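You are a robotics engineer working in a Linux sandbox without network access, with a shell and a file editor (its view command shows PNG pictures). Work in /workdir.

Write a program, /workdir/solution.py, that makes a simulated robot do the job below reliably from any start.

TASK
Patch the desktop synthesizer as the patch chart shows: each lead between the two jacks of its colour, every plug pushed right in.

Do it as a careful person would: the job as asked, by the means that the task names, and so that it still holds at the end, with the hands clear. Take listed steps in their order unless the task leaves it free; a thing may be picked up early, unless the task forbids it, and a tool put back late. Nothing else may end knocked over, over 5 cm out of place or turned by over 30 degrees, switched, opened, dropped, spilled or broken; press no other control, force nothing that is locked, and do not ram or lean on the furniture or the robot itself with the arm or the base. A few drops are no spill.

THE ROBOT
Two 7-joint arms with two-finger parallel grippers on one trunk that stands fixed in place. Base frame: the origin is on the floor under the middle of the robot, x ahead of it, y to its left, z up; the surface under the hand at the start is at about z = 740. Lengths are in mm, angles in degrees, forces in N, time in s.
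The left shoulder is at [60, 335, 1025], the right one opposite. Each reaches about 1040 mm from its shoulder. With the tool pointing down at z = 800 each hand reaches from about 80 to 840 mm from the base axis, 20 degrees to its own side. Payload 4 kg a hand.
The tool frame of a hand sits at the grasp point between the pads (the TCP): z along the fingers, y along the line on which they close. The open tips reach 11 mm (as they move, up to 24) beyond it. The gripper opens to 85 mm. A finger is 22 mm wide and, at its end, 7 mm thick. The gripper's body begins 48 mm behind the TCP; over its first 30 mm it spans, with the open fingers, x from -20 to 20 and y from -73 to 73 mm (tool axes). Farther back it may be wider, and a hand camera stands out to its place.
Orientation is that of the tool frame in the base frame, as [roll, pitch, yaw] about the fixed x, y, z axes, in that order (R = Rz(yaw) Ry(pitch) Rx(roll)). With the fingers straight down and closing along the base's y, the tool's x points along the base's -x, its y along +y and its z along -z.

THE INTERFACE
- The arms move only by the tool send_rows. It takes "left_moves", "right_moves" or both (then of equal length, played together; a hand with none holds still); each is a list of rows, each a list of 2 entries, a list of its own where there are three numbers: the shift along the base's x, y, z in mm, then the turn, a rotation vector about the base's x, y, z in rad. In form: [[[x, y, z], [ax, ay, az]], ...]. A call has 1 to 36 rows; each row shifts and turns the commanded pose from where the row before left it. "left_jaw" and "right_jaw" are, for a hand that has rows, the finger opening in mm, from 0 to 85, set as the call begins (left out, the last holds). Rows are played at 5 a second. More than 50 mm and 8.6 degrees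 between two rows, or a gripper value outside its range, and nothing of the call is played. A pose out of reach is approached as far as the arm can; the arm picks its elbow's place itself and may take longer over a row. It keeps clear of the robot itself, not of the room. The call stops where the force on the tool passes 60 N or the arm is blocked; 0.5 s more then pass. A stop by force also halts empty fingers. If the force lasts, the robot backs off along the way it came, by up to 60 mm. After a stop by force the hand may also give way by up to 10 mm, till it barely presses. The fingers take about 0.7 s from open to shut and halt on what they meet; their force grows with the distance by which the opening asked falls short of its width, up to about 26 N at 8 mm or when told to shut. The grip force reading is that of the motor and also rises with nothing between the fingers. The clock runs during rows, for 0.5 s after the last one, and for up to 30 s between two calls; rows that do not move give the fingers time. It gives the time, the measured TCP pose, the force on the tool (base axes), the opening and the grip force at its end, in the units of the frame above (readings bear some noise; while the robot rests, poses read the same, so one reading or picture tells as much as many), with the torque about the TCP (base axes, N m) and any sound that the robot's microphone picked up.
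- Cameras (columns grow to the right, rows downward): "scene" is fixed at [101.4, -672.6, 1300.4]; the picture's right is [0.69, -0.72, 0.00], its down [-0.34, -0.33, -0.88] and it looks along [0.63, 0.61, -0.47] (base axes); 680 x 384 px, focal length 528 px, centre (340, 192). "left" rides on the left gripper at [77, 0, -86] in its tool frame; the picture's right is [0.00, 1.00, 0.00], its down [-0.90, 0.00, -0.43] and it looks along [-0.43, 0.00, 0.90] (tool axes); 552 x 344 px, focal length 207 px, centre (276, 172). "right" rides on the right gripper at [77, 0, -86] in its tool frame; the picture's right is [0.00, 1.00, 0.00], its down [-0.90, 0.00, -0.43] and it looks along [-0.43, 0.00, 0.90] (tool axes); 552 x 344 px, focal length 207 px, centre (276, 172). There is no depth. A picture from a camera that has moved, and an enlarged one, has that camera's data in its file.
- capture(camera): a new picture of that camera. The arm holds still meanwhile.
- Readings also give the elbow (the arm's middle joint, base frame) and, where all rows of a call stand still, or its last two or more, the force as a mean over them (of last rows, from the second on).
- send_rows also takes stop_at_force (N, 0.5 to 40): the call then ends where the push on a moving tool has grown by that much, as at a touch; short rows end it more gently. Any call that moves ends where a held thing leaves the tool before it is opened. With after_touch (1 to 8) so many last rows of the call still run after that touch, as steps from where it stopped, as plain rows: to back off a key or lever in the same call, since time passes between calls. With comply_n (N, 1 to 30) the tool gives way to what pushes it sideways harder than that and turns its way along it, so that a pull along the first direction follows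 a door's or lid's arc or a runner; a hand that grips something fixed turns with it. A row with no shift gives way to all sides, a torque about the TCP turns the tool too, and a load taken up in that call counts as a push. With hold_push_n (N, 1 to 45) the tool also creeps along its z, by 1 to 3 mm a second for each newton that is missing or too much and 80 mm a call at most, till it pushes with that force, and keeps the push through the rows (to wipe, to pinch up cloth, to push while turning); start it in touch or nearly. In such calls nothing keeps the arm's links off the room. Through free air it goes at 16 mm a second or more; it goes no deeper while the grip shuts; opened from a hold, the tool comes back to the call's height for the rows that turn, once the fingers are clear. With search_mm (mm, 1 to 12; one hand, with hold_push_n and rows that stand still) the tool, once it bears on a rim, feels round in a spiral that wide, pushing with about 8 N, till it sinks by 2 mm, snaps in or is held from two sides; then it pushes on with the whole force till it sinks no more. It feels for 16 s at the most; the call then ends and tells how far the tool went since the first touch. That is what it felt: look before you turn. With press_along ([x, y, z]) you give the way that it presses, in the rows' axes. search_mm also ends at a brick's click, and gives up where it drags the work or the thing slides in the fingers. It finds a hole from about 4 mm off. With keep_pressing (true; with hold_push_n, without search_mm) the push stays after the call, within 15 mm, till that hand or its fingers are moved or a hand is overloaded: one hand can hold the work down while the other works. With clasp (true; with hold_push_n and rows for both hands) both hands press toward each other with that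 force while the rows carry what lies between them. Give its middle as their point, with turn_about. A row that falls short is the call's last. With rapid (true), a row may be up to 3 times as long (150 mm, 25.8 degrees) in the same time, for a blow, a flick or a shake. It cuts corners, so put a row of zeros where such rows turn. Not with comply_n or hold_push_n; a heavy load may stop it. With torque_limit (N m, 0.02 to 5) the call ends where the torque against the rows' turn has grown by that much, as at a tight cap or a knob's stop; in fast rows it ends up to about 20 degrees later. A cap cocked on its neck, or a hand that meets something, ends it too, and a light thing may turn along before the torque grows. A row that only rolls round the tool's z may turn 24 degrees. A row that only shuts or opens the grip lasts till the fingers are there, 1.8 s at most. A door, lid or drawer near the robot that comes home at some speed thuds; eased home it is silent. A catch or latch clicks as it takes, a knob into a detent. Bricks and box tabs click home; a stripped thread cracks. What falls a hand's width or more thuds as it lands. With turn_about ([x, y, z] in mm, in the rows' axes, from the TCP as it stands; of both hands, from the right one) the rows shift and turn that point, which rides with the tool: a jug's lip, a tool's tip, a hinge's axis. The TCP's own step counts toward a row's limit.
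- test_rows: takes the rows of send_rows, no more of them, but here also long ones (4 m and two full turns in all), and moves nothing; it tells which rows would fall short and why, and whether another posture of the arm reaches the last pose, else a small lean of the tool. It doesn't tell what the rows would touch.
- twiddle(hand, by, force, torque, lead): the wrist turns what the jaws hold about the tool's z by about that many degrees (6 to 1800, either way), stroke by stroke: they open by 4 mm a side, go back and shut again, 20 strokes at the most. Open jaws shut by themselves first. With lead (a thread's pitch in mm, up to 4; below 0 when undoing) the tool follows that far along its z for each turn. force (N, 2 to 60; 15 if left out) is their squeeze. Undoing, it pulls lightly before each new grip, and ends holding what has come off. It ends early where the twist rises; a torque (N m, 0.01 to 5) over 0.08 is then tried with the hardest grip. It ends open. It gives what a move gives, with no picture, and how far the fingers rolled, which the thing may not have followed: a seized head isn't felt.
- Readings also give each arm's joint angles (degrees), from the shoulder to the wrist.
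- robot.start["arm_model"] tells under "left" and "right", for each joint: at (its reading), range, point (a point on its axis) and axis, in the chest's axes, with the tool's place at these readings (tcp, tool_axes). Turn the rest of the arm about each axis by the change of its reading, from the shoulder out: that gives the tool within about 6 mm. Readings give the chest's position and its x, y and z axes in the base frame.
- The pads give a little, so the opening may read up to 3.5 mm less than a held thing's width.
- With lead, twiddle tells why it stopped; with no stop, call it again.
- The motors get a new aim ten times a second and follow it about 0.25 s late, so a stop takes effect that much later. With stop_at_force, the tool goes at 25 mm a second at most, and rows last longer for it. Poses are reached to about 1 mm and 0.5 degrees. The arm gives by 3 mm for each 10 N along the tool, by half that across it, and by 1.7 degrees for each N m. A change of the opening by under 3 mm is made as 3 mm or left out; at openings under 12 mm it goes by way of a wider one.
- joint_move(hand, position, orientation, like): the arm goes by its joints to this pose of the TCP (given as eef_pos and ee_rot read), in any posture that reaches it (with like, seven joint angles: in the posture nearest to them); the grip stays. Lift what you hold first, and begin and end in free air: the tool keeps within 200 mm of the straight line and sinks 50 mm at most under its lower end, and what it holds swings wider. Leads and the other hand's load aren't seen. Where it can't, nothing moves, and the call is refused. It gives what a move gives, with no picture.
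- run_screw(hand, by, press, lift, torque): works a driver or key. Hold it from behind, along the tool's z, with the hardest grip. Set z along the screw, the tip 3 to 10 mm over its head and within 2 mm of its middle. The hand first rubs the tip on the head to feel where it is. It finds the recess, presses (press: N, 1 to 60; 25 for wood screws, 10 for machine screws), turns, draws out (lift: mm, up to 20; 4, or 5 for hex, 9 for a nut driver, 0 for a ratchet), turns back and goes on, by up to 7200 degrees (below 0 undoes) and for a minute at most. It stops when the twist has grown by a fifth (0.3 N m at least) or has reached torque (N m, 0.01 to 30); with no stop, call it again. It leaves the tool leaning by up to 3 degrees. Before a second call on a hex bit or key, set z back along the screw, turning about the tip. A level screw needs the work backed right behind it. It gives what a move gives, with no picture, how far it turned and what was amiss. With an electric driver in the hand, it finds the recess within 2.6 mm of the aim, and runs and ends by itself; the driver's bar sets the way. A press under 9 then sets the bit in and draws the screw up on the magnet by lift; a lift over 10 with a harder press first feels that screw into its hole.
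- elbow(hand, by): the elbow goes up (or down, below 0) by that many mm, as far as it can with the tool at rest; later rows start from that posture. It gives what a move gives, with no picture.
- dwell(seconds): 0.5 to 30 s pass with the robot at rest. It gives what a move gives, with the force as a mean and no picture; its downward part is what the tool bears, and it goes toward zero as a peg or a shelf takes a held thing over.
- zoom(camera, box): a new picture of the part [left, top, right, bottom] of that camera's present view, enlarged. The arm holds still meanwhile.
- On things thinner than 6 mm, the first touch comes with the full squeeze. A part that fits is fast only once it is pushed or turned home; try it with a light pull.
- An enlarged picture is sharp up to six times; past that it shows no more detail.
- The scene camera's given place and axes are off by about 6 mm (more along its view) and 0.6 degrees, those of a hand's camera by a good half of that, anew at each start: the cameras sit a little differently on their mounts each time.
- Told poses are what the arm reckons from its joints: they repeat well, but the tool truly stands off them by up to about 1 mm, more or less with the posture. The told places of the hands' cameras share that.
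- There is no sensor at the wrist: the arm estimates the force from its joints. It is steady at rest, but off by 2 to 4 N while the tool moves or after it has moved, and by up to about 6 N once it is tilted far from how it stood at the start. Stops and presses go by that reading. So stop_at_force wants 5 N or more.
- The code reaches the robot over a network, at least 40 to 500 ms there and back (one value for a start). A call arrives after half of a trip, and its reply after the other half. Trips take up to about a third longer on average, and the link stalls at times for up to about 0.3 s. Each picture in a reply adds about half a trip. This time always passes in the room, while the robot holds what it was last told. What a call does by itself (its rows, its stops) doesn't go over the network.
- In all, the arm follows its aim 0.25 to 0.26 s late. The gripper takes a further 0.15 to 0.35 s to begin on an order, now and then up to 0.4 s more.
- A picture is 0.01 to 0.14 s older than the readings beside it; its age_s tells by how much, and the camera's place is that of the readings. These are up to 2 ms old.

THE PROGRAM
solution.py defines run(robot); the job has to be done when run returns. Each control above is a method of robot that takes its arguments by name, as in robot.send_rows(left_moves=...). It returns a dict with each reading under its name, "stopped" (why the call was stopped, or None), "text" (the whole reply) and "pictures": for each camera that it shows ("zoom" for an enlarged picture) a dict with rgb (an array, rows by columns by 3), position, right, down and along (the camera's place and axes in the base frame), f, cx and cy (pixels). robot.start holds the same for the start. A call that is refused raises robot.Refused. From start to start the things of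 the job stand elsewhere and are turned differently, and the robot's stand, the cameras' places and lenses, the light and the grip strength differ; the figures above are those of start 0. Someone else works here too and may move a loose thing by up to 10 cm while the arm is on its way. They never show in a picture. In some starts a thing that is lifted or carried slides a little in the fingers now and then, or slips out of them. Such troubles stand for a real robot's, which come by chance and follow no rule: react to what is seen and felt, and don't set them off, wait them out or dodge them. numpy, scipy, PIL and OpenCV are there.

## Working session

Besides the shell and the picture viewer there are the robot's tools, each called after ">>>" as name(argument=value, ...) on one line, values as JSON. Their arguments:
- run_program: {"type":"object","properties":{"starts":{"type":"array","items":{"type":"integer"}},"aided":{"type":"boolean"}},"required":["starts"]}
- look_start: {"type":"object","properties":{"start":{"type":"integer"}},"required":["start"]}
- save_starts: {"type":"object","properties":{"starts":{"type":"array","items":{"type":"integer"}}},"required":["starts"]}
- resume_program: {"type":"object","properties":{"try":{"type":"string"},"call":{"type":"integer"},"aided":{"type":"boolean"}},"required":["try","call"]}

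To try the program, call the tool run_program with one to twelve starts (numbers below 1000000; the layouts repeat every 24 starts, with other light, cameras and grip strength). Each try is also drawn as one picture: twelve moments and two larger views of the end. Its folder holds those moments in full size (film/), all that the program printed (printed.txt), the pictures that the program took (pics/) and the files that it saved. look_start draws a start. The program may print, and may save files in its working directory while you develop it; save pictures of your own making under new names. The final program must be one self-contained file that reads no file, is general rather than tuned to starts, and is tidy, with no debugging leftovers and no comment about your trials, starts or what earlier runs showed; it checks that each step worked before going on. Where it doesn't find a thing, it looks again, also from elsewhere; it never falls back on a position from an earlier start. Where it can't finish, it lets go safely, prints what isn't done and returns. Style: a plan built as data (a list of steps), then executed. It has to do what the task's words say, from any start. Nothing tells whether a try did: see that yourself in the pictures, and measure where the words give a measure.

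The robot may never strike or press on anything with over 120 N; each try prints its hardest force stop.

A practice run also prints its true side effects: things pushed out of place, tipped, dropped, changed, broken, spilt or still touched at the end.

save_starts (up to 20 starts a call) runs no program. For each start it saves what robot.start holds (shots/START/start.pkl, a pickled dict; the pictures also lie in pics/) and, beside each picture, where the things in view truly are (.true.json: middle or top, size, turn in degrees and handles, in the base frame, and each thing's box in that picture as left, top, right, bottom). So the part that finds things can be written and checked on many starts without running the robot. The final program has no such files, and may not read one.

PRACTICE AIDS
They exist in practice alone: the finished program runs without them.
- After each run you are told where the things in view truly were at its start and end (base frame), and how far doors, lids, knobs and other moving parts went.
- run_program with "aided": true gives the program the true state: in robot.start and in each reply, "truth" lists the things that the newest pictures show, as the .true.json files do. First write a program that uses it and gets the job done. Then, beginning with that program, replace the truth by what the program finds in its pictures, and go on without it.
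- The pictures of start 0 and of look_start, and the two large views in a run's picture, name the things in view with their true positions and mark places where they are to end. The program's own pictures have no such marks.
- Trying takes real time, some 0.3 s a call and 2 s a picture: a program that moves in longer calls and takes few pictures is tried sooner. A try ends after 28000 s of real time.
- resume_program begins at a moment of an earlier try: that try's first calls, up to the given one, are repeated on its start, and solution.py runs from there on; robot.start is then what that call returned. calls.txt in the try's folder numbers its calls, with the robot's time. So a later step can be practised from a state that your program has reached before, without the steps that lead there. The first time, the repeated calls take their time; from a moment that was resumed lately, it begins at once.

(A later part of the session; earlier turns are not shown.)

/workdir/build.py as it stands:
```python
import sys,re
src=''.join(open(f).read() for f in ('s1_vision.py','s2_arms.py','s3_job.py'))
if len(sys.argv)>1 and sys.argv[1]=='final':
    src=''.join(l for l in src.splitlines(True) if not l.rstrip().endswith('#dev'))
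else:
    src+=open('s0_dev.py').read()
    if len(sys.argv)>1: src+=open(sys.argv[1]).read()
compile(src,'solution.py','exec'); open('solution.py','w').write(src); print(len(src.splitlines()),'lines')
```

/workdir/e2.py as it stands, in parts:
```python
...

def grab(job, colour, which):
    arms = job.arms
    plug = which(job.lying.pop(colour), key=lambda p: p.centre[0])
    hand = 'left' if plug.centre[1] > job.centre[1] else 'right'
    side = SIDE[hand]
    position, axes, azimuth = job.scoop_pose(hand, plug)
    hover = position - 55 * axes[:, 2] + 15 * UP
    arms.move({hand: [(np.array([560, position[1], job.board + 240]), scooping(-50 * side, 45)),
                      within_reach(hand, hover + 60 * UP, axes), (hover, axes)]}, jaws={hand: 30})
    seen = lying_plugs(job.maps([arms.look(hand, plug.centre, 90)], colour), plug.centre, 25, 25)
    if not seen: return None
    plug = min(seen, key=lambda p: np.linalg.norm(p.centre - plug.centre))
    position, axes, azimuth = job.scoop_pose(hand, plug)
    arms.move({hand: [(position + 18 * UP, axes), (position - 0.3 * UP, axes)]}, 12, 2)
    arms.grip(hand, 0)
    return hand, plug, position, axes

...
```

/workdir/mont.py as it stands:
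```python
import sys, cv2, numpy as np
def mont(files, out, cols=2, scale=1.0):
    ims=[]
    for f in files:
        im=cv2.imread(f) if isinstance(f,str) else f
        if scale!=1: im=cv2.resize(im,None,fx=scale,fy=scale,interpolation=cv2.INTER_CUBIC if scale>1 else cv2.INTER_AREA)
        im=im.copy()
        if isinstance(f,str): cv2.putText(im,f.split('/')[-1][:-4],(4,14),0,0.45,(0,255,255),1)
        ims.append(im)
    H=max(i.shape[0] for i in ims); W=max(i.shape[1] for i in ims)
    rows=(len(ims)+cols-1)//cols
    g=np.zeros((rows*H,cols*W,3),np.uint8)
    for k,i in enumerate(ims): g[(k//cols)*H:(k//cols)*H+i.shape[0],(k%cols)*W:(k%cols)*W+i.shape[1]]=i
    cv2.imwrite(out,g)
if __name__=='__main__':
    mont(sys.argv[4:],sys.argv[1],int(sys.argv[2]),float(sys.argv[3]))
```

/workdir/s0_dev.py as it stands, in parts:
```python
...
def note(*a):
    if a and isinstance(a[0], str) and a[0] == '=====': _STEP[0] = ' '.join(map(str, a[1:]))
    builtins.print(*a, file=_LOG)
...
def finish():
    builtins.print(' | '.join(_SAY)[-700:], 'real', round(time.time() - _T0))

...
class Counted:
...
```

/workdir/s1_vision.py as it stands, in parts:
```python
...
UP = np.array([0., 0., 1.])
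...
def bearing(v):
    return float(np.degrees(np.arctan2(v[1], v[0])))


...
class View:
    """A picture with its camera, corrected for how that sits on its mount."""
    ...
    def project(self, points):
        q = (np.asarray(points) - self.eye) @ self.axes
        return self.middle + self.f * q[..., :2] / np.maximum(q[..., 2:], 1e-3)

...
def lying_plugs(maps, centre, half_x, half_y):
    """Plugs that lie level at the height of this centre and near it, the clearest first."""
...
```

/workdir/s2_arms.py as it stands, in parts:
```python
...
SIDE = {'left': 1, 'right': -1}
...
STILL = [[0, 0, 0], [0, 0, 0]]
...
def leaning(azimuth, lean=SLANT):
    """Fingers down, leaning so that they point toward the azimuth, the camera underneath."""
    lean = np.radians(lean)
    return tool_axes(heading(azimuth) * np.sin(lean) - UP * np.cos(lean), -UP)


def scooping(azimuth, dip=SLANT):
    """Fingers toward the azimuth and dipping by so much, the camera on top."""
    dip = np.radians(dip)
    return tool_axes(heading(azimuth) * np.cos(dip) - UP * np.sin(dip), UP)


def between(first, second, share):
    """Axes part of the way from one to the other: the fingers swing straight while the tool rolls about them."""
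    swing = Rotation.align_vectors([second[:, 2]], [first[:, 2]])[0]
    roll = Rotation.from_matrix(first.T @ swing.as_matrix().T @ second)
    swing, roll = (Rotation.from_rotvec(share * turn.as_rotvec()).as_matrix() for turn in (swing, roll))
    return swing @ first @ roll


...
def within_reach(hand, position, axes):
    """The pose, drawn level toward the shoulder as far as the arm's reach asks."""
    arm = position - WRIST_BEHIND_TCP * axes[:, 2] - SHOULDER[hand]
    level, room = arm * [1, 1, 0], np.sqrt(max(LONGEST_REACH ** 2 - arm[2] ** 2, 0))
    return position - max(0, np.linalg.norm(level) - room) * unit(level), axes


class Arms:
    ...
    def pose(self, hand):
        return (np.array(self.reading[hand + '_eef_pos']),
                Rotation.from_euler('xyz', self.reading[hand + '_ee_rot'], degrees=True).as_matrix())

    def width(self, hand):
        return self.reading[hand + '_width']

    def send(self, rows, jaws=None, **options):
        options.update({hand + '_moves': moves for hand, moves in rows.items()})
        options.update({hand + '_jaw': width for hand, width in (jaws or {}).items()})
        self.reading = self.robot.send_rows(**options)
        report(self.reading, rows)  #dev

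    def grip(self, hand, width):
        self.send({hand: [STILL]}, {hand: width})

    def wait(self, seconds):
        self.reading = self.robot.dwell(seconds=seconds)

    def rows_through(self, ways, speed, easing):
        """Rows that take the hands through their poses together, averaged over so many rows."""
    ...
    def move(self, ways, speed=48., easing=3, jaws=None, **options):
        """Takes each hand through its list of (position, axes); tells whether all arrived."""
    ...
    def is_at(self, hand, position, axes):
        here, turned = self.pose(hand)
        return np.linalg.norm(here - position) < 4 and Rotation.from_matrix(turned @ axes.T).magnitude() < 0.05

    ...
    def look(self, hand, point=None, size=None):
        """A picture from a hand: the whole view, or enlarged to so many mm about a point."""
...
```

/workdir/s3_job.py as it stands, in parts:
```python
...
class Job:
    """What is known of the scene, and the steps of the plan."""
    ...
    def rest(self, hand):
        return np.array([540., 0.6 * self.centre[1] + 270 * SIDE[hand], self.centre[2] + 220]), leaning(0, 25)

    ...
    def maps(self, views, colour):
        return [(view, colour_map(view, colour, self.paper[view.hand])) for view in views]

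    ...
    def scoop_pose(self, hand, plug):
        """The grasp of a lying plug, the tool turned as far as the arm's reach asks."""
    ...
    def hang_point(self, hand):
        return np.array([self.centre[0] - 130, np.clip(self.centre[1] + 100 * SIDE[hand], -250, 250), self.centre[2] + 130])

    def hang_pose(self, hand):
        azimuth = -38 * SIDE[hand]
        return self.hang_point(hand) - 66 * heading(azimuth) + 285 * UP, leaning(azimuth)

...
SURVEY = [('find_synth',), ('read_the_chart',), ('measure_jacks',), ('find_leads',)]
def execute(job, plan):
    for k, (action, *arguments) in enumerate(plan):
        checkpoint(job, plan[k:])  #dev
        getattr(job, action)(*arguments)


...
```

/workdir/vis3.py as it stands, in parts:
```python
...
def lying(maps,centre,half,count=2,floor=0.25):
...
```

>>> run_program(starts=[0,1], aided=true)

```text
start 0: the program ran to its end; ended at 159 s after 102 calls; force stops 0; side effects: patch red a on the floor; patch red b on the floor; patch yellow a on the floor; patch yellow b on the floor; patch purple a on the floor; patch purple b on the floor; picture: runs/022_start0/film.png
truly, at the start (base frame, mm): red synth lead middle [660.0, -328.0, 756.0]; red patch plug middle [640.0, -220.0, 760.0], turned -178.0 degrees; red patch plug middle [678.0, -220.0, 760.0], turned 0.0 degrees; blue synth lead middle [730.0, 365.0, 756.0]; blue patch plug middle [712.0, 256.0, 760.0], turned 178.0 degrees; blue patch plug middle [750.0, 257.0, 760.0], turned 2.0 degrees; yellow synth lead middle [812.0, -327.0, 756.0]; yellow patch plug middle [792.0, -219.0, 760.0], turned -178.0 degrees; yellow patch plug middle [830.0, -219.0, 760.0], turned 0.0 degrees; green synth lead middle [578.0, 363.0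, 756.0]; green patch plug middle [560.0, 255.0, 760.0], turned 178.0 degrees; green patch plug middle [598.0, 255.0, 760.0], turned 3.0 degrees; orange synth lead middle [806.0, 365.0, 756.0]; orange patch plug middle [788.0, 257.0, 760.0], turned 179.0 degrees; orange patch plug middle [826.0, 257.0, 760.0], turned 3.0 degrees; purple synth lead middle [736.0, -328.0, 756.0]
truly, at the end (base frame, mm): red synth lead middle [450.0, -178.0, 11.0]; red patch plug middle [446.0, -283.0, 8.0], turned 173.0 degrees; blue synth lead middle [730.0, 365.0, 756.0]; blue patch plug middle [712.0, 256.0, 760.0], turned 178.0 degrees; blue patch plug middle [750.0, 257.0, 760.0], turned 2.0 degrees; yellow synth lead middle [414.0, -323.0, 10.0]; green synth lead middle [578.0, 363.0, 756.0]; green patch plug middle [560.0, 255.0, 760.0], turned 178.0 degrees; green patch plug middle [598.0, 255.0, 760.0], turned 3.0 degrees; orange synth lead middle [806.0, 365.0, 756.0]; orange patch plug middle [788.0, 257.0, 760.0], turned 179.0 degrees; orange patch plug middle [826.0, 257.0, 760.0], turned 3.0 degrees; purple synth lead middle [532.0, -470.0, 7.0]; pink synth lead middle [654.0, 364.0, 756.0]; pink patch plug middle [636.0, 256.0, 760.0], turned 178.0 degrees; pink patch plug middle [674.0, 256.0, 760.0], turned 2.0 degrees
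 real 385

start 1: the program crashed; ended at 149 s after 84 calls; force stops 0; side effects: patch red a on the floor; patch red b on the floor; patch yellow a on the floor; patch yellow b on the floor; patch purple a on the floor; patch purple b on the floor; picture: runs/022_start1/film.png
truly, at the start (base frame, mm): red synth lead middle [657.0, -328.0, 756.0]; red patch plug middle [638.0, -220.0, 760.0], turned -179.0 degrees; red patch plug middle [676.0, -220.0, 760.0], turned -1.0 degrees; blue synth lead middle [733.0, 365.0, 756.0]; blue patch plug middle [714.0, 257.0, 760.0], turned 178.0 degrees; blue patch plug middle [752.0, 257.0, 760.0], turned 1.0 degrees; yellow synth lead middle [809.0, -328.0, 756.0]; yellow patch plug middle [790.0, -220.0, 760.0], turned -179.0 degrees; yellow patch plug middle [828.0, -220.0, 760.0], turned -1.0 degrees; green synth lead middle [581.0, 365.0, 756.0]; green patch plug middle [562.0, 257.0, 760.0], turned 177.0 degrees; green patch plug middle [600.0, 257.0, 760.0], turned 2.0 degrees; orange synth lead middle [809.0, 365.0, 756.0]; orange patch plug middle [790.0, 257.0, 760.0], turned 178.0 degrees; orange patch plug middle [828.0, 257.0, 760.0], turned 2.0 degrees; purple synth lead middle [733.0, -328.0, 756.0]
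truly, at the end (base frame, mm): blue synth lead middle [733.0, 365.0, 756.0]; blue patch plug middle [714.0, 257.0, 760.0], turned 178.0 degrees; blue patch plug middle [752.0, 257.0, 760.0], turned 1.0 degrees; yellow synth lead middle [392.0, -323.0, 4.0]; green synth lead middle [581.0, 365.0, 756.0]; green patch plug middle [562.0, 257.0, 760.0], turned 179.0 degrees; green patch plug middle [600.0, 257.0, 760.0], turned 1.0 degrees; orange synth lead middle [809.0, 365.0, 756.0]; orange patch plug middle [790.0, 257.0, 760.0], turned 179.0 degrees; orange patch plug middle [828.0, 257.0, 760.0], turned 1.0 degrees; purple synth lead middle [372.0, -165.0, 4.0]; pink synth lead middle [657.0, 365.0, 756.0]; pink patch plug middle [638.0, 257.0, 760.0], turned 178.0 degrees; pink patch plug middle [676.0, 257.0, 760.0], turned 1.0 degrees; desktop synthesizer middle [695.0, 18.0, 783.0], turned -90.0 degrees; synthesizer work board middle [695.0, 18.0, 747.0], turned -90.0 degrees
Traceback (most recent call last):
  File "solution.py", line 916, in run
    hand, plug, position, axes = grab(job, colour, which)
    ^^^^^^^^^^^^^^^^^^^^^^^^^^
TypeError: cannot unpack non-iterable NoneType object
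```

```bash
cd /workdir; grep -h ">>\|heard" runs/022_start0/log.txt | cut -c1-150; echo;  grep -h ">>\|heard" runs/022_start1/log.txt | cut -c1-150; python3 - <<'E'
import cv2
from mont import mont
ims=[cv2.imread(f'runs/022_start0/z_{c}_{k}.png') for c in ('yellow','white','purple','red') for k in (1,2,3,4)]
mont(ims,'v/a.png',4,0.8)
E
```

```text
>> yellow 0 [([792.0, -219.0, 760.0], 90, 168.0), ([830.0, -219.0, 760.0], 90, 0.0)]
>> yellow 1 [([792.0, -219.0, 830.0], 91, 161.0), ([832.0, -218.0, 760.0], 90, 175.0)]
>> yellow 2 [([796.0, -241.0, 897.0], 80, -30.0), ([836.0, -217.0, 761.0], 82, 180.0)]
>> yellow 3 [([800.0, -264.0, 977.0], 59, -22.0), ([880.0, -285.0, 756.0], 52, 171.0)]
>> yellow 4 [([803.0, -270.0, 1057.0], 33, -12.0), ([855.0, -370.0, 777.0], 5, 86.0)]
>> yellow 5 [([805.0, -273.0, 1146.0], 1, 9.0), ([872.0, -285.0, 879.0], 4, 138.0)]
   !! None ['heard: thud, thud, thud']
>> white 0 []
>> white 1 []
>> white 2 []
>> white 3 []
>> white 4 []
>> white 5 []
   !! None ['heard: thud, thud']
>> purple 0 []
>> purple 1 []
>> purple 2 []
>> purple 3 []
>> purple 4 []
>> purple 5 []
   !! None ['heard: thud, thud']
>> red 0 [([641.0, -220.0, 760.0], 90, -177.0), ([678.0, -220.0, 760.0], 90, 177.0)]
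>> red 1 [([638.0, -220.0, 760.0], 90, 3.0), ([678.0, -218.0, 830.0], 90, 176.0)]
>> red 2 [([635.0, -220.0, 760.0], 90, 4.0), ([678.0, -239.0, 900.0], 90, 161.0)]
>> red 3 [([632.0, -221.0, 760.0], 90, 10.0), ([678.0, -259.0, 979.0], 90, 159.0)]
>> red 4 [([615.0, -254.0, 773.0], 40, -21.0), ([678.0, -259.0, 1060.0], 90, -179.0)]
>> red 5 [([706.0, -415.0, 829.0], 17, 93.0), ([665.0, -256.0, 1150.0], 90, -180.0)]
   !! None ['heard: thud, thud']

>> yellow 0 [([790.0, -220.0, 760.0], 90, 169.0), ([828.0, -220.0, 760.0], 90, -1.0)]
>> yellow 1 [([790.0, -219.0, 830.0], 91, 168.0), ([831.0, -219.0, 760.0], 90, 175.0)]
>> yellow 2 [([795.0, -243.0, 897.0], 81, -45.0), ([834.0, -218.0, 761.0], 82, -179.0)]
>> yellow 3 [([800.0, -267.0, 977.0], 61, -29.0), ([893.0, -282.0, 758.0], 44, -177.0)]
>> yellow 4 [([804.0, -269.0, 1057.0], 35, -19.0), ([853.0, -369.0, 775.0], 5, 94.0)]
>> yellow 5 [([805.0, -275.0, 1148.0], 2, 0.0), ([862.0, -284.0, 879.0], 4, 146.0)]
   !! None ['heard: thud, thud, thud']
>> white 0 []
>> white 1 []
>> white 2 []
>> white 3 []
>> white 4 []
>> white 5 []
   !! None ['heard: thud, thud']
>> purple 0 []
>> purple 1 []
>> purple 2 []
>> purple 3 []
>> purple 4 []
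>> purple 5 []
   !! None ['heard: thud, thud']
   !! None ['heard: thud, thud']
```

View /workdir/v/a.png

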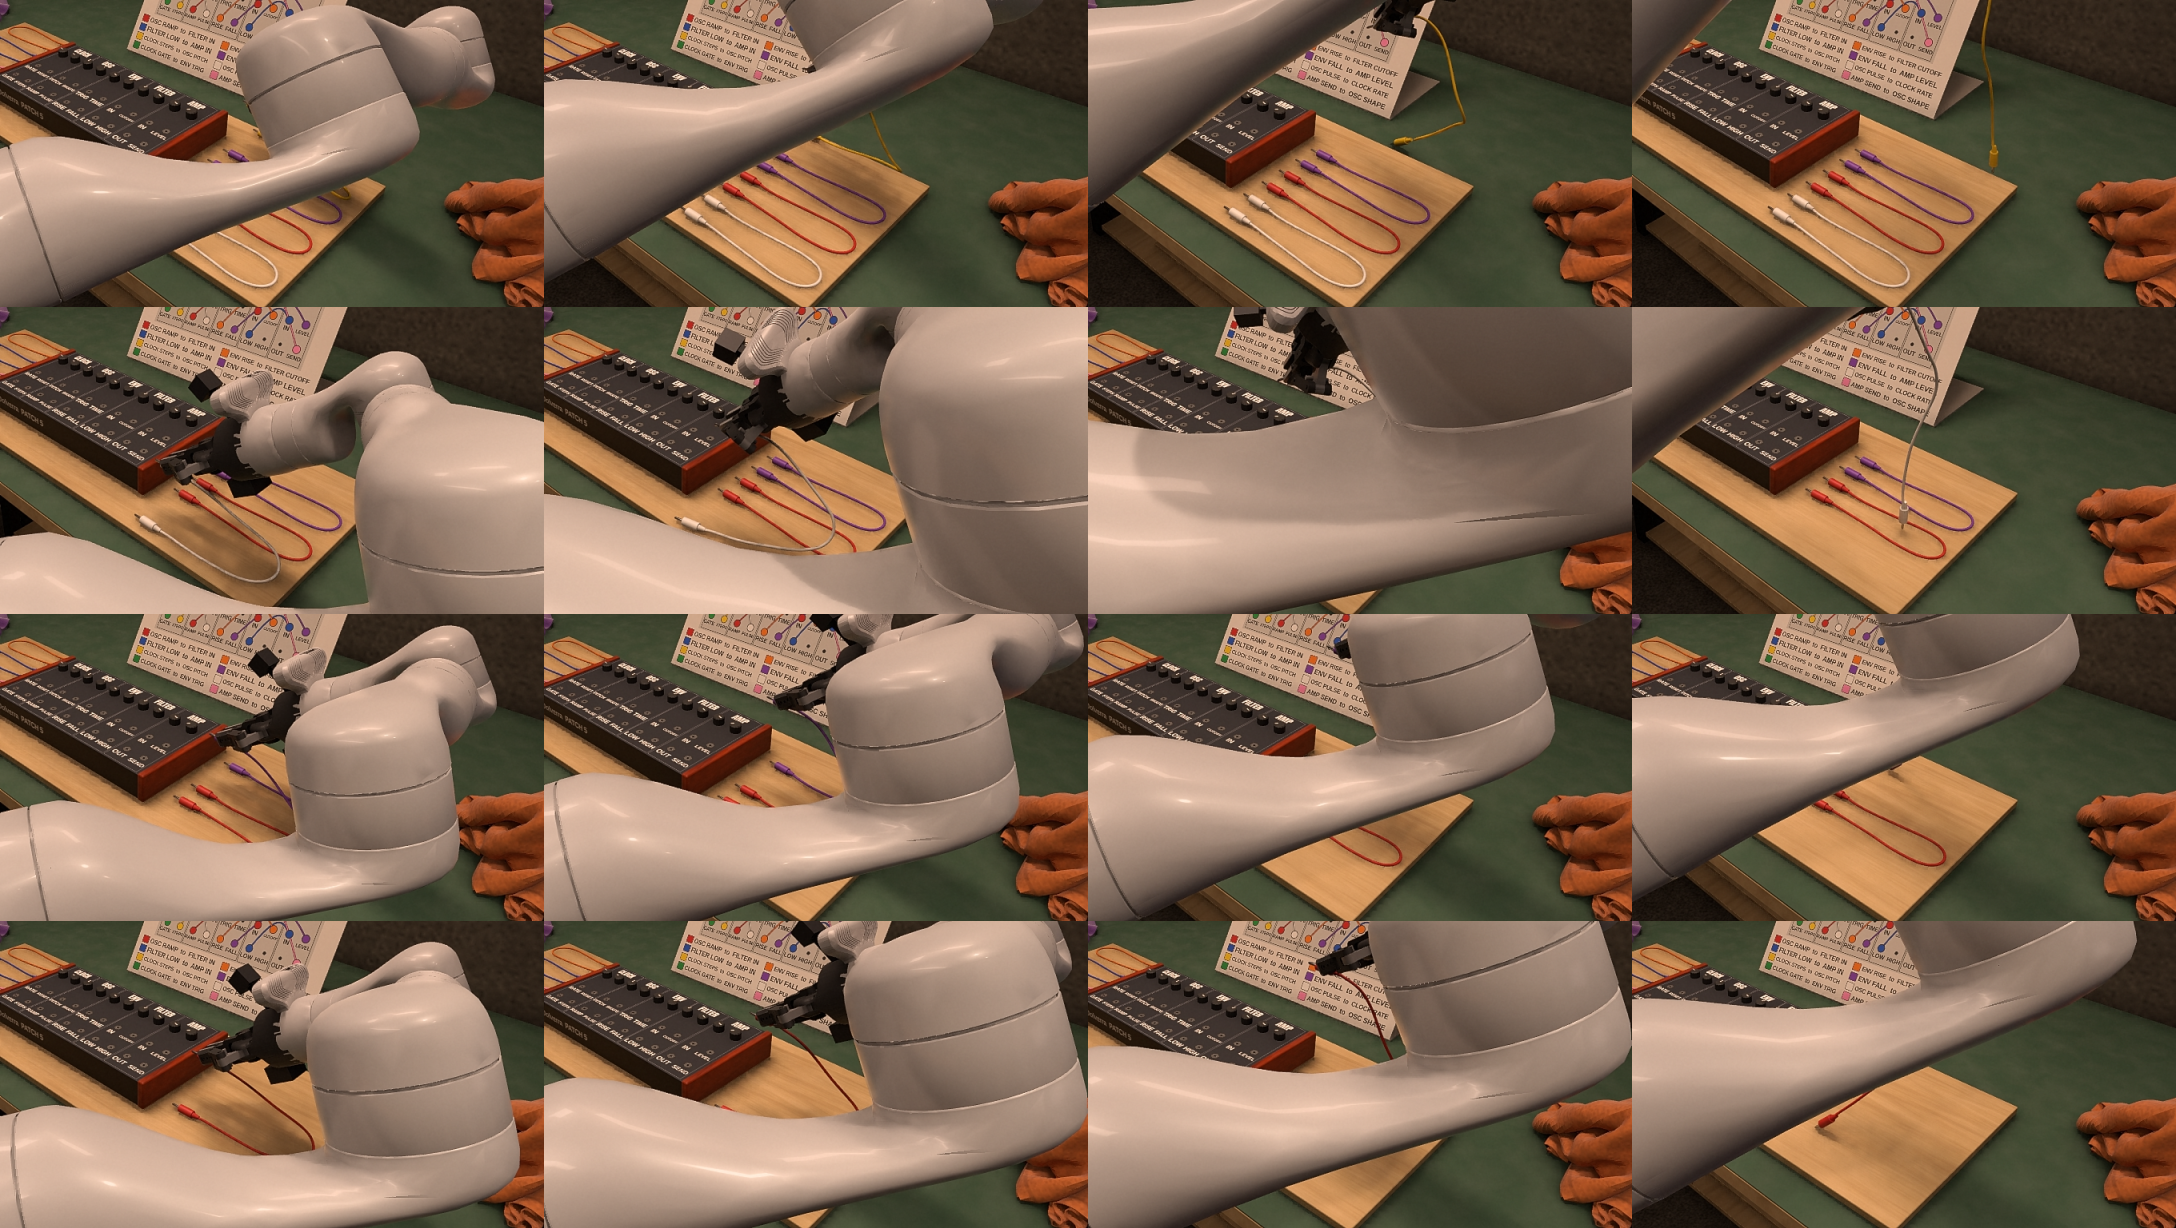

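```bash
cd /workdir; python3 - <<'E'
s=open('e2.py').read()
g=s[s.index('def grab'):s.index('def run')]
open('e3.py','w').write(g+'''
H = [70, 140, 200, 250, 290, 330, 400]
VAR = {'A': ([0,0,20,50,80,90,90], [0,.2,.4,.55,.7,.85,1]),
       'B': ([0,10,40,80,110,120,120], [0]*7),
       'C': ([0,0,20,50,70,70,70], [0,.35,.65,.85,1,1,1]),
       'D': ([0,10,40,80,100,110,100], [0,.1,.25,.35,.45,.55,.7])}
def run(robot):
    robot = Counted(robot); job = Job(robot); arms = job.arms
    execute(job, SURVEY)
    scene = View(robot.start['pictures']['scene'], None, None, np.zeros(6))
    off = int(abs(job.centre[1] - 18) > 30) + 2 * int(job.centre[1] > 100)
    def snap(colour, tag, point, e):
        u, v = scene.project(point); r = 12000 / np.linalg.norm(point - scene.eye) * 2
        rep = robot.zoom(camera='scene', box=[int(max(u - r, 0)), int(max(v - r, 0)), int(min(u + r, 680)), int(min(v + r, 384))])
        P = sorted([t for t in rep['truth'] if t['name'] == colour + ' patch plug'], key=lambda t: np.linalg.norm(np.array(t['centre']) - arms.pose(hand)[0]))
        P = [t for t in P if np.linalg.norm(np.array(t['centre']) - arms.pose(hand)[0]) > 40][-1:]
        note('>>', colour, tag, [(int(t['centre'][0] - point[0]), int((np.array(t['centre']) - point) @ e), int(t['centre'][2] - 760), t['tilt']) for t in P])
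    for k, colour in enumerate(['yellow', 'purple', 'red', 'white', 'orange', 'blue', 'pink', 'green']):
        free = min(job.lying[colour], key=lambda p: p.centre[0])
        got = grab(job, colour, max)
        if not got: note('>> lost', colour); continue
        hand, plug, position, axes = got; side = SIDE[hand]
        v = 'ABCD'[(k + off) % 4]
        for h, i, s in zip(H, *VAR[v]):
            ok = arms.move({hand: [within_reach(hand, position + h * UP + i * plug.axis, between(axes, leaning(-15 * side), s))]}, easing=2)
            if h > 100: snap(colour, f'{v} {h} {int(ok)}', free.centre, plug.axis)
        arms.move({hand: [(np.array([560, position[1], job.board + 460]), leaning(-25 * side)), (np.array([380, 300 * side, 1200.]), leaning(-30 * side))]}); arms.grip(hand, 60); arms.wait(1)
        arms.move({hand: [job.rest(hand)]})
    finish()
''')
E
python3 build.py e3.py
```

```text
927 lines
```

>>> run_program(starts=[0,3,8], aided=true)

```text
start 0: the program ran to its end; ended at 183 s after 114 calls; force stops 0; side effects: patch red a on the floor; patch red b on the floor; patch blue a on the floor; patch blue b on the floor; patch yellow a on the floor; patch yellow b on the floor; picture: runs/023_start0/film.png
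truly, at the start (base frame, mm): red synth lead middle [660.0, -328.0, 756.0]; red patch plug middle [640.0, -220.0, 760.0], turned -178.0 degrees; red patch plug middle [678.0, -220.0, 760.0], turned 0.0 degrees; blue synth lead middle [730.0, 365.0, 756.0]; blue patch plug middle [712.0, 256.0, 760.0], turned 178.0 degrees; blue patch plug middle [750.0, 257.0, 760.0], turned 2.0 degrees; yellow synth lead middle [812.0, -327.0, 756.0]; yellow patch plug middle [792.0, -219.0, 760.0], turned -178.0 degrees; yellow patch plug middle [830.0, -219.0, 760.0], turned 0.0 degrees; green synth lead middle [578.0, 363.0, 756.0]; green patch plug middle [560.0, 255.0, 760.0], turned 178.0 degrees; green patch plug middle [598.0, 255.0, 760.0], turned 3.0 degrees; orange synth lead middle [806.0, 365.0, 756.0]; orange patch plug middle [788.0, 257.0, 760.0], turned 179.0 degrees; orange patch plug middle [826.0, 257.0, 760.0], turned 3.0 degrees; purple synth lead middle [736.0, -328.0, 756.0]
truly, at the end (base frame, mm): blue synth lead middle [481.0, 412.0, 8.0]; blue patch plug middle [395.0, 312.0, 6.0], turned -57.0 degrees; blue patch plug middle [384.0, 443.0, 7.0], turned -38.0 degrees; yellow synth lead middle [376.0, -668.0, 5.0]; green synth lead middle [607.0, 474.0, 7.0]; green patch plug middle [743.0, 590.0, 7.0], turned 159.0 degrees; green patch plug middle [426.0, 445.0, 6.0], turned 86.0 degrees; orange synth lead middle [247.0, 296.0, 4.0]; orange patch plug middle [355.0, 440.0, 6.0], turned -95.0 degrees; orange patch plug middle [268.0, 154.0, 6.0], turned 76.0 degrees; purple synth lead middle [387.0, -184.0, 18.0]; pink synth lead middle [571.0, 521.0, 3.0]; pink patch plug middle [504.0, 638.0, 6.0], turned -88.0 degrees; pink patch plug middle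 [449.0, 481.0, 6.0], turned -97.0 degrees; purple towel middle [736.0, 572.0, 760.0], its own corners [[720.0, 491.0, 749.0], [661.0, 559.0, 745.0], [637.0, 708.0, 719.0], [913.0, 630.0, 748.0]], 35% lying open; desktop synthesizer middle [695.0, 18.0, 783.0], turned -89.0 degrees
 real 602

start 3: the program ran to its end; ended at 143 s after 95 calls; force stops 0; side effects: patch red a on the floor; patch red b on the floor; patch yellow a on the floor; patch yellow b on the floor; patch green a on the floor; patch green b on the floor; picture: runs/023_start3/film.png
truly, at the start (base frame, mm): red synth lead middle [644.0, -259.0, 756.0]; red patch plug middle [626.0, -150.0, 760.0], turned -179.0 degrees; red patch plug middle [664.0, -150.0, 760.0], turned -1.0 degrees; blue synth lead middle [724.0, 434.0, 756.0]; blue patch plug middle [705.0, 325.0, 760.0], turned 177.0 degrees; blue patch plug middle [742.0, 325.0, 760.0], turned 1.0 degrees; yellow synth lead middle [796.0, -259.0, 756.0]; yellow patch plug middle [778.0, -151.0, 760.0], turned -179.0 degrees; yellow patch plug middle [816.0, -151.0, 760.0], turned -1.0 degrees; green synth lead middle [572.0, 434.0, 756.0]; green patch plug middle [553.0, 326.0, 760.0], turned 177.0 degrees; green patch plug middle [590.0, 326.0, 760.0], turned 2.0 degrees; orange synth lead middle [800.0, 433.0, 756.0]; orange patch plug middle [781.0, 325.0, 760.0], turned 178.0 degrees; orange patch plug middle [818.0, 325.0, 760.0], turned 2.0 degrees; purple synth lead middle [720.0, -259.0, 756.0]
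truly, at the end (base frame, mm): red synth lead middle [521.0, -697.0, 5.0]; red patch plug middle [442.0, -620.0, 7.0], turned -115.0 degrees; red patch plug middle [433.0, -640.0, 6.0], turned 42.0 degrees; blue synth lead middle [799.0, 532.0, 744.0]; blue patch plug middle [604.0, 539.0, 746.0], turned -82.0 degrees; blue patch plug middle [986.0, 489.0, 747.0], turned 97.0 degrees; yellow synth lead middle [377.0, -315.0, 7.0]; yellow patch plug middle [280.0, -391.0, 6.0], turned 142.0 degrees; yellow patch plug middle [351.0, -381.0, 8.0], turned 78.0 degrees; green synth lead middle [1027.0, -15.0, 5.0]; green patch plug middle [912.0, -166.0, 6.0], turned -32.0 degrees; green patch plug middle [1114.0, 152.0, 6.0], turned -33.0 degrees; orange synth lead middle [700.0, 92.0, 4.0]; orange patch plug middle [585.0, 243.0, 6.0], turned -146.0 degrees; orange patch plug middle [857.0, 29.0, 8.0], turned 125.0 degrees; purple synth lead middle [562.0, -352.0, 4.0]
 real 795

start 8: the program ran to its end; ended at 238 s after 134 calls; force stops 0; side effects: patch red a on the floor; patch red b on the floor; patch yellow a on the floor; patch yellow b on the floor; patch green a on the floor; patch green b on the floor; picture: runs/023_start8/film.png
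truly, at the start (base frame, mm): red synth lead middle [648.0, -126.0, 756.0]; red patch plug middle [634.0, -17.0, 760.0], turned 179.0 degrees; red patch plug middle [672.0, -18.0, 760.0], turned -3.0 degrees; blue synth lead middle [755.0, 563.0, 756.0]; blue patch plug middle [731.0, 455.0, 760.0], turned 175.0 degrees; blue patch plug middle [769.0, 454.0, 760.0], turned -1.0 degrees; yellow synth lead middle [800.0, -132.0, 756.0]; yellow patch plug middle [786.0, -24.0, 760.0], turned 179.0 degrees; yellow patch plug middle [824.0, -25.0, 760.0], turned -3.0 degrees; green synth lead middle [603.0, 569.0, 756.0]; green patch plug middle [579.0, 462.0, 760.0], turned 175.0 degrees; green patch plug middle [617.0, 460.0, 760.0], turned 0.0 degrees; orange synth lead middle [831.0, 559.0, 756.0]; orange patch plug middle [807.0, 452.0, 760.0], turned 176.0 degrees; orange patch plug middle [845.0, 450.0, 760.0], turned -1.0 degrees; purple synth lead middle [724.0, -129.0, 756.0]
truly, at the end (base frame, mm): red synth lead middle [446.0, -186.0, 4.0]; red patch plug middle [362.0, -251.0, 7.0], turned 116.0 degrees; red patch plug middle [385.0, -185.0, 13.0], turned 20.0 degrees; blue synth lead middle [835.0, 690.0, 743.0]; blue patch plug middle [943.0, 564.0, 746.0], turned 82.0 degrees; blue patch plug middle [769.0, 839.0, 746.0], turned 39.0 degrees; yellow synth lead middle [425.0, -366.0, 3.0]; yellow patch plug middle [321.0, -308.0, 7.0], turned -51.0 degrees; yellow patch plug middle [367.0, -346.0, 7.0], turned -10.0 degrees; green synth lead middle [409.0, 623.0, 5.0]; green patch plug middle [532.0, 548.0, 6.0], turned 46.0 degrees; green patch plug middle [320.0, 514.0, 6.0], turned 159.0 degrees; orange synth lead middle [439.0, 310.0, 2.0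]; orange patch plug middle [262.0, 360.0, 6.0], turned -99.0 degrees; orange patch plug middle [553.0, 182.0, 6.0], turned -179.0 degrees; purple synth lead middle [308.0, -317.0, 5.0]
 real 837
```

```bash
cd /workdir; for s in 0 3 8; do echo start $s; grep -h ">>\|heard" runs/023_start$s/log.txt | sed 's/   !! None //; s/heard: //' | awk '{ if ($1==">>") { k=$2" "$3; if (k!=l) printf "\n%s: ", k; l=k; $1=$2=$3=""; gsub(/[][ ]/,"",$0); printf "%s ", $0 } else printf "%s", $0 }'; echo; done
```

```text
start 0

yellow A: 1401(-5,6,2,79) 2001(-18,17,8,56) 2501(-22,35,15,32) 2901(-24,41,21,15) 3301(45,42,57,4) 4001(0,58,140,11) ['thud, thud']
purple B: 1401 2001 2501 2901 3301 4001 ['thud, thud']['thud, thud']
lost red:  
lost white:  ['thud']
orange A: 1401(-5,3,0,90) 2001(-16,-18,6,62) 2501(20,-75,12,43) 2901(100,83,22,23) 3301(65,4,61,2) 4001(69,42,133,3) ['thud, thud']
blue B: 1401(-5,4,2,79) 2001(-29,16,3,72) 2501(-38,33,10,52) 2901(-15,6,10,51) 3301(51,-13,18,7) ['thud, thud']4001(-53,31,68,9) ['thud, thud, thud']['thud, thud']
lost pink:  
lost green:  
start 3

yellow B: 1401(-6,4,0,90) 2001(-25,28,8,58) 2501(-51,36,15,32) 2901(-77,41,17,17) 3301(-126,44,21,17) 4001(50,39,74,19) ['thud, thud']
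purple C: 1401 2001 2501 2901 3301 4001 ['thud, thud, thud, thud']['thud, thud, thud']
lost red:  
lost white:  
orange B: 1401(-75,23,1,80) 2001(-124,16,4,70) 2501(-137,-4,13,42) 2901(-100,-53,15,33) 3301(24,0,18,2) ['thud, thud']4001(-33,20,69,4) ['thud, thud']['thud, thud, thud, thud']
lost blue:  
lost pink:  
lost green:  
start 8

yellow D: 1401(-5,5,0,90) 2001(-29,29,8,57) 2501(-65,36,14,36) 2901(-95,41,17,20) 3301(81,-4,38,14) 4001(-64,12,121,12) ['thud, thud']
purple A: 1401 2001 2501 2901 3301 4001 ['thud, thud']
red B: 1401(-4,4,0,89) 2001(-10,27,6,62) 2501(-61,29,8,58) 2901(-61,35,13,40) 3301(-23,38,16,23) 4001(26,35,64,2) ['thud, thud, thud']
white C: 1400 2000 2501 2901 3301 4001 ['thud, thud']
orange D: 1401(-93,22,1,80) 2001(-126,0,3,72) 2501(-90,-54,16,25) 2901(68,35,3,17) ['thud, thud']3301(12,66,34,10) 4001(45,12,114,5) ['thud, thud, thud']
lost blue:  
lost pink:  
lost green:  
```

```bash
cd /workdir; python3 - <<'E'
s=open('e3.py').read()
a,b=s.index('VAR = '),s.index('def run')
s=s[:a]+'''IN = [0,10,40,80,110,120,120]
VAR = {'E': (IN, [0]*7, [20,38,38,38,38,38,38]),
       'F': (IN, [0]*7, [30,60,70,70,60,50,40]),
       'G': (IN, [0]*7, [0]*7),
       'H': ([0,0,0,20,50,70,70], [0]*7, [20,38,38,38,38,38,38])}
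'''+s[b:]
s=s.replace("free = min(job","free = max(job").replace("grab(job, colour, max)","grab(job, colour, min)").replace("for h, i, s in zip","for h, i, s, l in zip").replace("position + h * UP + i * plug.axis,","position + h * UP + i * plug.axis + [l, 0, 0],").replace("'ABCD'[(k + off) % 4]","'EFGH'[(k + off) % 4]")
s=s.replace("off = int(abs(job.centre[1] - 18) > 30) + 2 * int(job.centre[1] > 100)","off = int(robot.start['pictures']['scene']['rgb'].sum()) % 4")
open('e4.py','w').write(s)
E
python3 build.py e4.py; cat > t18.sh <<'E'
for d in runs/$1_*; do echo -n $d; grep -h ">>\|heard" $d/log.txt | sed 's/   !! None //; s/heard: //' | awk '{ if ($1==">>") { k=$2" "$3; if (k!=l) printf "\n%s: ", k; l=k; $1=$2=$3=""; gsub(/[][ ]/,"",$0); printf "%s ", $0 } else printf "%s", $0 }' | sed 's/[0-9]\{3\}1(/(/g; s/thud/t/g' ; echo; done
E
```

```text
928 lines
```

>>> run_program(starts=[0,1,5,7], aided=true)

```text
start 0: the program ran to its end; ended at 187 s after 114 calls; force stops 0; side effects: patch red a on the floor; patch red b on the floor; patch yellow a on the floor; patch yellow b on the floor; patch green a on the floor; patch green b on the floor; picture: runs/024_start0/film.png
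truly, at the start (base frame, mm): red synth lead middle [660.0, -328.0, 756.0]; red patch plug middle [640.0, -220.0, 760.0], turned -178.0 degrees; red patch plug middle [678.0, -220.0, 760.0], turned 0.0 degrees; blue synth lead middle [730.0, 365.0, 756.0]; blue patch plug middle [712.0, 256.0, 760.0], turned 178.0 degrees; blue patch plug middle [750.0, 257.0, 760.0], turned 2.0 degrees; yellow synth lead middle [812.0, -327.0, 756.0]; yellow patch plug middle [792.0, -219.0, 760.0], turned -178.0 degrees; yellow patch plug middle [830.0, -219.0, 760.0], turned 0.0 degrees; green synth lead middle [578.0, 363.0, 756.0]; green patch plug middle [560.0, 255.0, 760.0], turned 178.0 degrees; green patch plug middle [598.0, 255.0, 760.0], turned 3.0 degrees; orange synth lead middle [806.0, 365.0, 756.0]; orange patch plug middle [788.0, 257.0, 760.0], turned 179.0 degrees; orange patch plug middle [826.0, 257.0, 760.0], turned 3.0 degrees; purple synth lead middle [736.0, -328.0, 756.0]
truly, at the end (base frame, mm): blue synth lead middle [687.0, 443.0, 751.0]; blue patch plug middle [694.0, 283.0, 760.0], turned -171.0 degrees; blue patch plug middle [803.0, 553.0, 747.0], turned -75.0 degrees; yellow synth lead middle [439.0, -207.0, 8.0]; green synth lead middle [398.0, 300.0, 4.0]; green patch plug middle [556.0, 224.0, 8.0], turned -169.0 degrees; green patch plug middle [226.0, 266.0, 7.0], turned 110.0 degrees; orange synth lead middle [576.0, 262.0, 11.0]; orange patch plug middle [593.0, 149.0, 9.0], turned 72.0 degrees; orange patch plug middle [722.0, 287.0, 8.0], turned -160.0 degrees; purple synth lead middle [607.0, -222.0, 16.0]; white synth lead middle [672.0, -412.0, 756.0]; white patch plug middle [670.0, -303.0, 760.0], turned 176.0 degrees;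 white patch plug middle [687.0, -304.0, 760.0], turned -179.0 degrees; pink synth lead middle [515.0, 419.0, 691.0]; pink patch plug middle [500.0, 427.0, 522.0], turned 70.0 degrees
 real 612

start 1: the program ran to its end; ended at 232 s after 133 calls; force stops 0; side effects: patch red a on the floor; patch red b on the floor; patch yellow a on the floor; patch yellow b on the floor; patch green a on the floor; patch green b on the floor; picture: runs/024_start1/film.png
truly, at the start (base frame, mm): red synth lead middle [657.0, -328.0, 756.0]; red patch plug middle [638.0, -220.0, 760.0], turned -179.0 degrees; red patch plug middle [676.0, -220.0, 760.0], turned -1.0 degrees; blue synth lead middle [733.0, 365.0, 756.0]; blue patch plug middle [714.0, 257.0, 760.0], turned 178.0 degrees; blue patch plug middle [752.0, 257.0, 760.0], turned 1.0 degrees; yellow synth lead middle [809.0, -328.0, 756.0]; yellow patch plug middle [790.0, -220.0, 760.0], turned -179.0 degrees; yellow patch plug middle [828.0, -220.0, 760.0], turned -1.0 degrees; green synth lead middle [581.0, 365.0, 756.0]; green patch plug middle [562.0, 257.0, 760.0], turned 177.0 degrees; green patch plug middle [600.0, 257.0, 760.0], turned 2.0 degrees; orange synth lead middle [809.0, 365.0, 756.0]; orange patch plug middle [790.0, 257.0, 760.0], turned 178.0 degrees; orange patch plug middle [828.0, 257.0, 760.0], turned 2.0 degrees; purple synth lead middle [733.0, -328.0, 756.0]
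truly, at the end (base frame, mm): blue synth lead middle [614.0, 474.0, 749.0]; blue patch plug middle [462.0, 407.0, 697.0], turned -76.0 degrees; blue patch plug middle [739.0, 598.0, 746.0], turned -15.0 degrees; yellow synth lead middle [307.0, -320.0, 6.0]; green synth lead middle [644.0, 74.0, 3.0]; green patch plug middle [727.0, 197.0, 6.0], turned 109.0 degrees; green patch plug middle [588.0, -103.0, 6.0], turned 146.0 degrees; orange synth lead middle [424.0, 263.0, 4.0]; orange patch plug middle [394.0, 137.0, 6.0], turned 132.0 degrees; orange patch plug middle [558.0, 287.0, 6.0], turned -96.0 degrees; purple synth lead middle [757.0, 155.0, 18.0]; pink synth lead middle [471.0, 441.0, 603.0]; pink patch plug middle [468.0, 451.0, 411.0], turned 169.0 degrees; pink patch plug middle [520.0, 498.0, 754.0], turned 151.0 degrees; purple towel middle [730.0, 574.0, 759.0], its own corners [[698.0, 495.0, 746.0], [658.0, 561.0, 746.0], [636.0, 708.0, 716.0], [915.0, 640.0, 748.0]], 36% lying open; desktop synthesizer middle [695.0, 18.0, 783.0], turned -90.0 degrees
 real 659

start 5: the program ran to its end; ended at 263 s after 171 calls; force stops 0; side effects: patch red a on the floor; patch red b on the floor; patch blue a on the floor; patch blue b on the floor; patch yellow a on the floor; patch yellow b on the floor; picture: runs/024_start5/film.png
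truly, at the start (base frame, mm): red synth lead middle [648.0, -310.0, 756.0]; red patch plug middle [629.0, -202.0, 760.0], turned -179.0 degrees; red patch plug middle [667.0, -202.0, 760.0], turned -1.0 degrees; blue synth lead middle [724.0, 382.0, 756.0]; blue patch plug middle [705.0, 274.0, 760.0], turned 178.0 degrees; blue patch plug middle [743.0, 274.0, 760.0], turned 1.0 degrees; yellow synth lead middle [800.0, -310.0, 756.0]; yellow patch plug middle [781.0, -202.0, 760.0], turned -179.0 degrees; yellow patch plug middle [819.0, -202.0, 760.0], turned -1.0 degrees; green synth lead middle [572.0, 382.0, 756.0]; green patch plug middle [553.0, 274.0, 760.0], turned 177.0 degrees; green patch plug middle [591.0, 274.0, 760.0], turned 2.0 degrees; orange synth lead middle [800.0, 382.0, 756.0]; orange patch plug middle [781.0, 274.0, 760.0], turned 178.0 degrees; orange patch plug middle [819.0, 274.0, 760.0], turned 2.0 degrees; purple synth lead middle [724.0, -310.0, 756.0]
truly, at the end (base frame, mm): blue synth lead middle [417.0, 403.0, 17.0]; blue patch plug middle [356.0, 364.0, 6.0], turned 11.0 degrees; blue patch plug middle [365.0, 294.0, 6.0], turned -28.0 degrees; yellow synth lead middle [571.0, 202.0, 15.0]; green synth lead middle [509.0, 474.0, 686.0]; green patch plug middle [489.0, 470.0, 521.0], turned 93.0 degrees; green patch plug middle [648.0, 486.0, 746.0], turned 99.0 degrees; orange synth lead middle [425.0, 313.0, 15.0]; orange patch plug middle [415.0, 231.0, 7.0], turned 110.0 degrees; orange patch plug middle [373.0, 217.0, 7.0], turned 164.0 degrees; purple synth lead middle [724.0, -330.0, 756.0]; purple patch plug middle [723.0, -221.0, 760.0], turned 176.0 degrees; purple patch plug middle [740.0, -224.0, 760.0],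 turned -4.0 degrees; pink synth lead middle [418.0, 305.0, 15.0]; pink patch plug middle [392.0, 250.0, 9.0], turned 86.0 degrees; pink patch plug middle [352.0, 206.0, 6.0], turned 153.0 degrees
 real 603

start 7: the program ran to its end; ended at 126 s after 76 calls; force stops 0; side effects: patch yellow a on the floor; patch yellow b on the floor; patch green a on the floor; patch green b on the floor; patch orange a on the floor; patch orange b on the floor; picture: runs/024_start7/film.png
truly, at the start (base frame, mm): red synth lead middle [667.0, -307.0, 756.0]; red patch plug middle [647.0, -199.0, 760.0], turned -178.0 degrees; red patch plug middle [685.0, -198.0, 760.0], turned 0.0 degrees; blue synth lead middle [735.0, 387.0, 756.0]; blue patch plug middle [718.0, 278.0, 760.0], turned 178.0 degrees; blue patch plug middle [756.0, 279.0, 760.0], turned 2.0 degrees; yellow synth lead middle [819.0, -305.0, 756.0]; yellow patch plug middle [799.0, -197.0, 760.0], turned -178.0 degrees; yellow patch plug middle [837.0, -197.0, 760.0], turned 0.0 degrees; green synth lead middle [583.0, 385.0, 756.0]; green patch plug middle [566.0, 276.0, 760.0], turned 178.0 degrees; green patch plug middle [604.0, 277.0, 760.0], turned 3.0 degrees; orange synth lead middle [811.0, 387.0, 756.0]; orange patch plug middle [794.0, 279.0, 760.0], turned 179.0 degrees; orange patch plug middle [832.0, 279.0, 760.0], turned 3.0 degrees; purple synth lead middle [743.0, -306.0, 756.0]
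truly, at the end (base frame, mm): red synth lead middle [714.0, -460.0, 742.0]; red patch plug middle [806.0, -408.0, 746.0], turned -67.0 degrees; red patch plug middle [815.0, -419.0, 746.0], turned -65.0 degrees; blue synth lead middle [700.0, 489.0, 746.0]; blue patch plug middle [511.0, 465.0, 746.0], turned -65.0 degrees; blue patch plug middle [891.0, 472.0, 746.0], turned -109.0 degrees; yellow synth lead middle [362.0, -340.0, 7.0]; green synth lead middle [447.0, 273.0, 4.0]; green patch plug middle [394.0, 363.0, 7.0], turned -146.0 degrees; green patch plug middle [379.0, 357.0, 6.0], turned 41.0 degrees; orange synth lead middle [415.0, 412.0, 5.0]; orange patch plug middle [361.0, 555.0, 7.0], turned -96.0 degrees; orange patch plug middle [495.0, 249.0, 8.0], turned 94.0 degrees; purple synth lead middle [852.0, -455.0, 743.0]; white synth lead middle [633.0, -432.0, 746.0]; white patch plug middle [729.0, -381.0, 760.0], turned 25.0 degrees
 real 702
```

```bash
cd /workdir; bash t18.sh 024
```

```text
runs/024_start0
yellow H: (5,5,2,80) (35,-7,-10,68) (78,0,-3,45) (84,5,1,28) (20,-10,9,16) (-174,12,68,15) ['t, t, t']
purple E: 1401 2001 2501 2901 3301 4001 ['t, t, t']
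red F: (-12,29,4,74) (-61,35,9,55) (-37,4,7,58) (10,18,14,35) (86,5,17,19) (-15,58,63,11) ['t, t']
lost white:  
orange H: (90,-19,-13,81) (81,-163,-11,71) (-164,-199,-2,45) (-78,-129,14,34) (-100,-33,18,3) (-58,37,67,13) ['t, t']['t, t']
lost blue:  
lost pink:  
lost green:  
runs/024_start1
yellow G: (36,34,-10,72) (35,57,-11,71) (39,60,-3,48) (26,-34,-1,38) (-91,36,18,6) (-93,26,66,3) ['t, t']
purple H: 1401 2001 2501 2901 3301 4001 ['t, t']
red E: (7,2,0,90) (10,3,0,90) (-5,28,9,52) (-2,34,14,33) (49,-3,17,21) (11,23,65,3) ['t, t']
white F: 1401 2001 2501 2901 3301 4001 ['t, t']
orange G: (95,-173,-13,82) (-84,-217,-9,67) ['t, t'](-110,-120,8,57) (-92,-113,16,27) (-123,7,17,18) (-112,77,65,6) ['t, t, t']
lost blue:  
lost pink:  
lost green:  
runs/024_start5
yellow E: (-18,39,2,76) (-21,72,3,72) (-18,87,6,63) (6,45,14,36) (-72,30,17,19) (-81,18,67,3) ['t, t']
purple F: 1401 2001 2501 2901 3301 4001 
red G: (5,18,2,74) (-17,18,4,68) (47,35,12,42) (56,23,12,44) (30,30,16,25) (0,9,69,6) ['t, t, t']
white H: 1401 2001 2501 2901 3301 4001 ['t, t, t']
orange E: (90,-26,-13,81) (67,-161,-11,72) (29,-127,-4,49) (25,-40,-2,42) (18,22,7,23) (-130,36,66,5) ['t, t']
blue F: (6,7,2,77) (7,10,6,63) (6,18,14,35) (3,25,17,15) (8,-11,18,7) (-64,33,64,2) ['t, t, t']
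pink G: 1401 2001 2501 2901 3301 4001 ['t, t']
lost green:  
runs/024_start7
yellow G: (-82,25,3,72) (-93,30,9,54) (-89,35,11,46) (-61,-7,17,18) (-83,18,17,18) (-95,41,65,4) ['t, t']
lost purple:  
lost red:  
lost white:  
orange G: (109,-118,-13,81) (18,-213,-10,68) (-121,-160,9,54) (-143,-64,14,35) (-148,-7,18,8) (-53,17,69,11) ['t, t']['t, t, t']
lost blue:  
lost pink:  
lost green:  
```

```bash
cd /workdir; cat > e5.py <<'E'

def run(robot):
    robot = Counted(robot); job = Job(robot); arms = job.arms
    execute(job, SURVEY)
    off = int(robot.start['pictures']['scene']['rgb'].sum()) % 3
    for k, colour in enumerate(['yellow', 'orange', 'purple', 'blue', 'red', 'pink', 'white', 'green']):
        if len(job.lying[colour]) < 2: note('>>', colour, 'unseen'); continue
        was = plug = min(job.lying.pop(colour), key=lambda p: p.centre[0])
        hand = 'left' if plug.centre[1] > job.centre[1] else 'right'
        side = SIDE[hand]
        position, axes, azimuth = job.scoop_pose(hand, plug)
        hover = position - 55 * axes[:, 2] + 15 * UP
        arms.move({hand: [(np.array([560, position[1], job.board + 240]), scooping(-50 * side, 45)),
                          within_reach(hand, hover + 60 * UP, axes), (hover, axes)]}, jaws={hand: 30})
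        seen = lying_plugs(job.maps([arms.look(hand, plug.centre, 90)], colour), plug.centre, 25, 25)
        if not seen: note('>>', colour, 'LOST'); continue
        plug = min(seen, key=lambda p: np.linalg.norm(p.centre - plug.centre))
        position, axes, azimuth = job.scoop_pose(hand, plug)
        arms.move({hand: [(position + 18 * UP, axes), (position - 0.3 * UP, axes)]}, 12, 2)
        speed = (49, 90, 140)[off]
        way = [within_reach(hand, position + h * UP + i * plug.axis + [l, 0, 0], axes) for h, i, l in ((100, 0, 15), (200, 25, 30), (320, 70, 30), (420, 70, 0))]
        rows = arms.rows_through({hand: way}, speed, 1)[hand]
        arms.send({hand: [STILL] + rows}, {hand: 0}, **({'rapid': True} if off else {}))
        ok = arms.is_at(hand, *way[-1]); w = arms.width(hand)
        ok2 = arms.move({hand: [(np.array([560, position[1], job.board + 460]), leaning(-25 * side)), job.hang_pose(hand)]}, easing=5)
        S = []
        for t in (3, 0.5, 0.5):
            arms.wait(t)
            rep = robot.zoom(camera='scene', box=[100, 0, 500, 260])
            S += [np.array(t['centre']) - job.hang_point(hand) for t in rep['truth'] if t['name'] == colour + ' patch plug' and np.linalg.norm(np.array(t['centre']) - arms.pose(hand)[0]) > 40][:1]
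        note('>>', colour[:3], speed, int(ok), int(ok2), 'w', round(w), 'turn', round((azimuth - bearing(plug.axis)) * side), 'moved', round(np.linalg.norm(plug.centre - was.centre)), 'swing', round(np.linalg.norm(np.ptp(S, axis=0))) if S else '')
        arms.move({hand: [(np.array([380, 300 * side, 1200.]), leaning(-30 * side))]}); arms.grip(hand, 60)
        arms.move({hand: [job.rest(hand)]})
    finish()
E
python3 build.py e5.py
```

```text
915 lines
```

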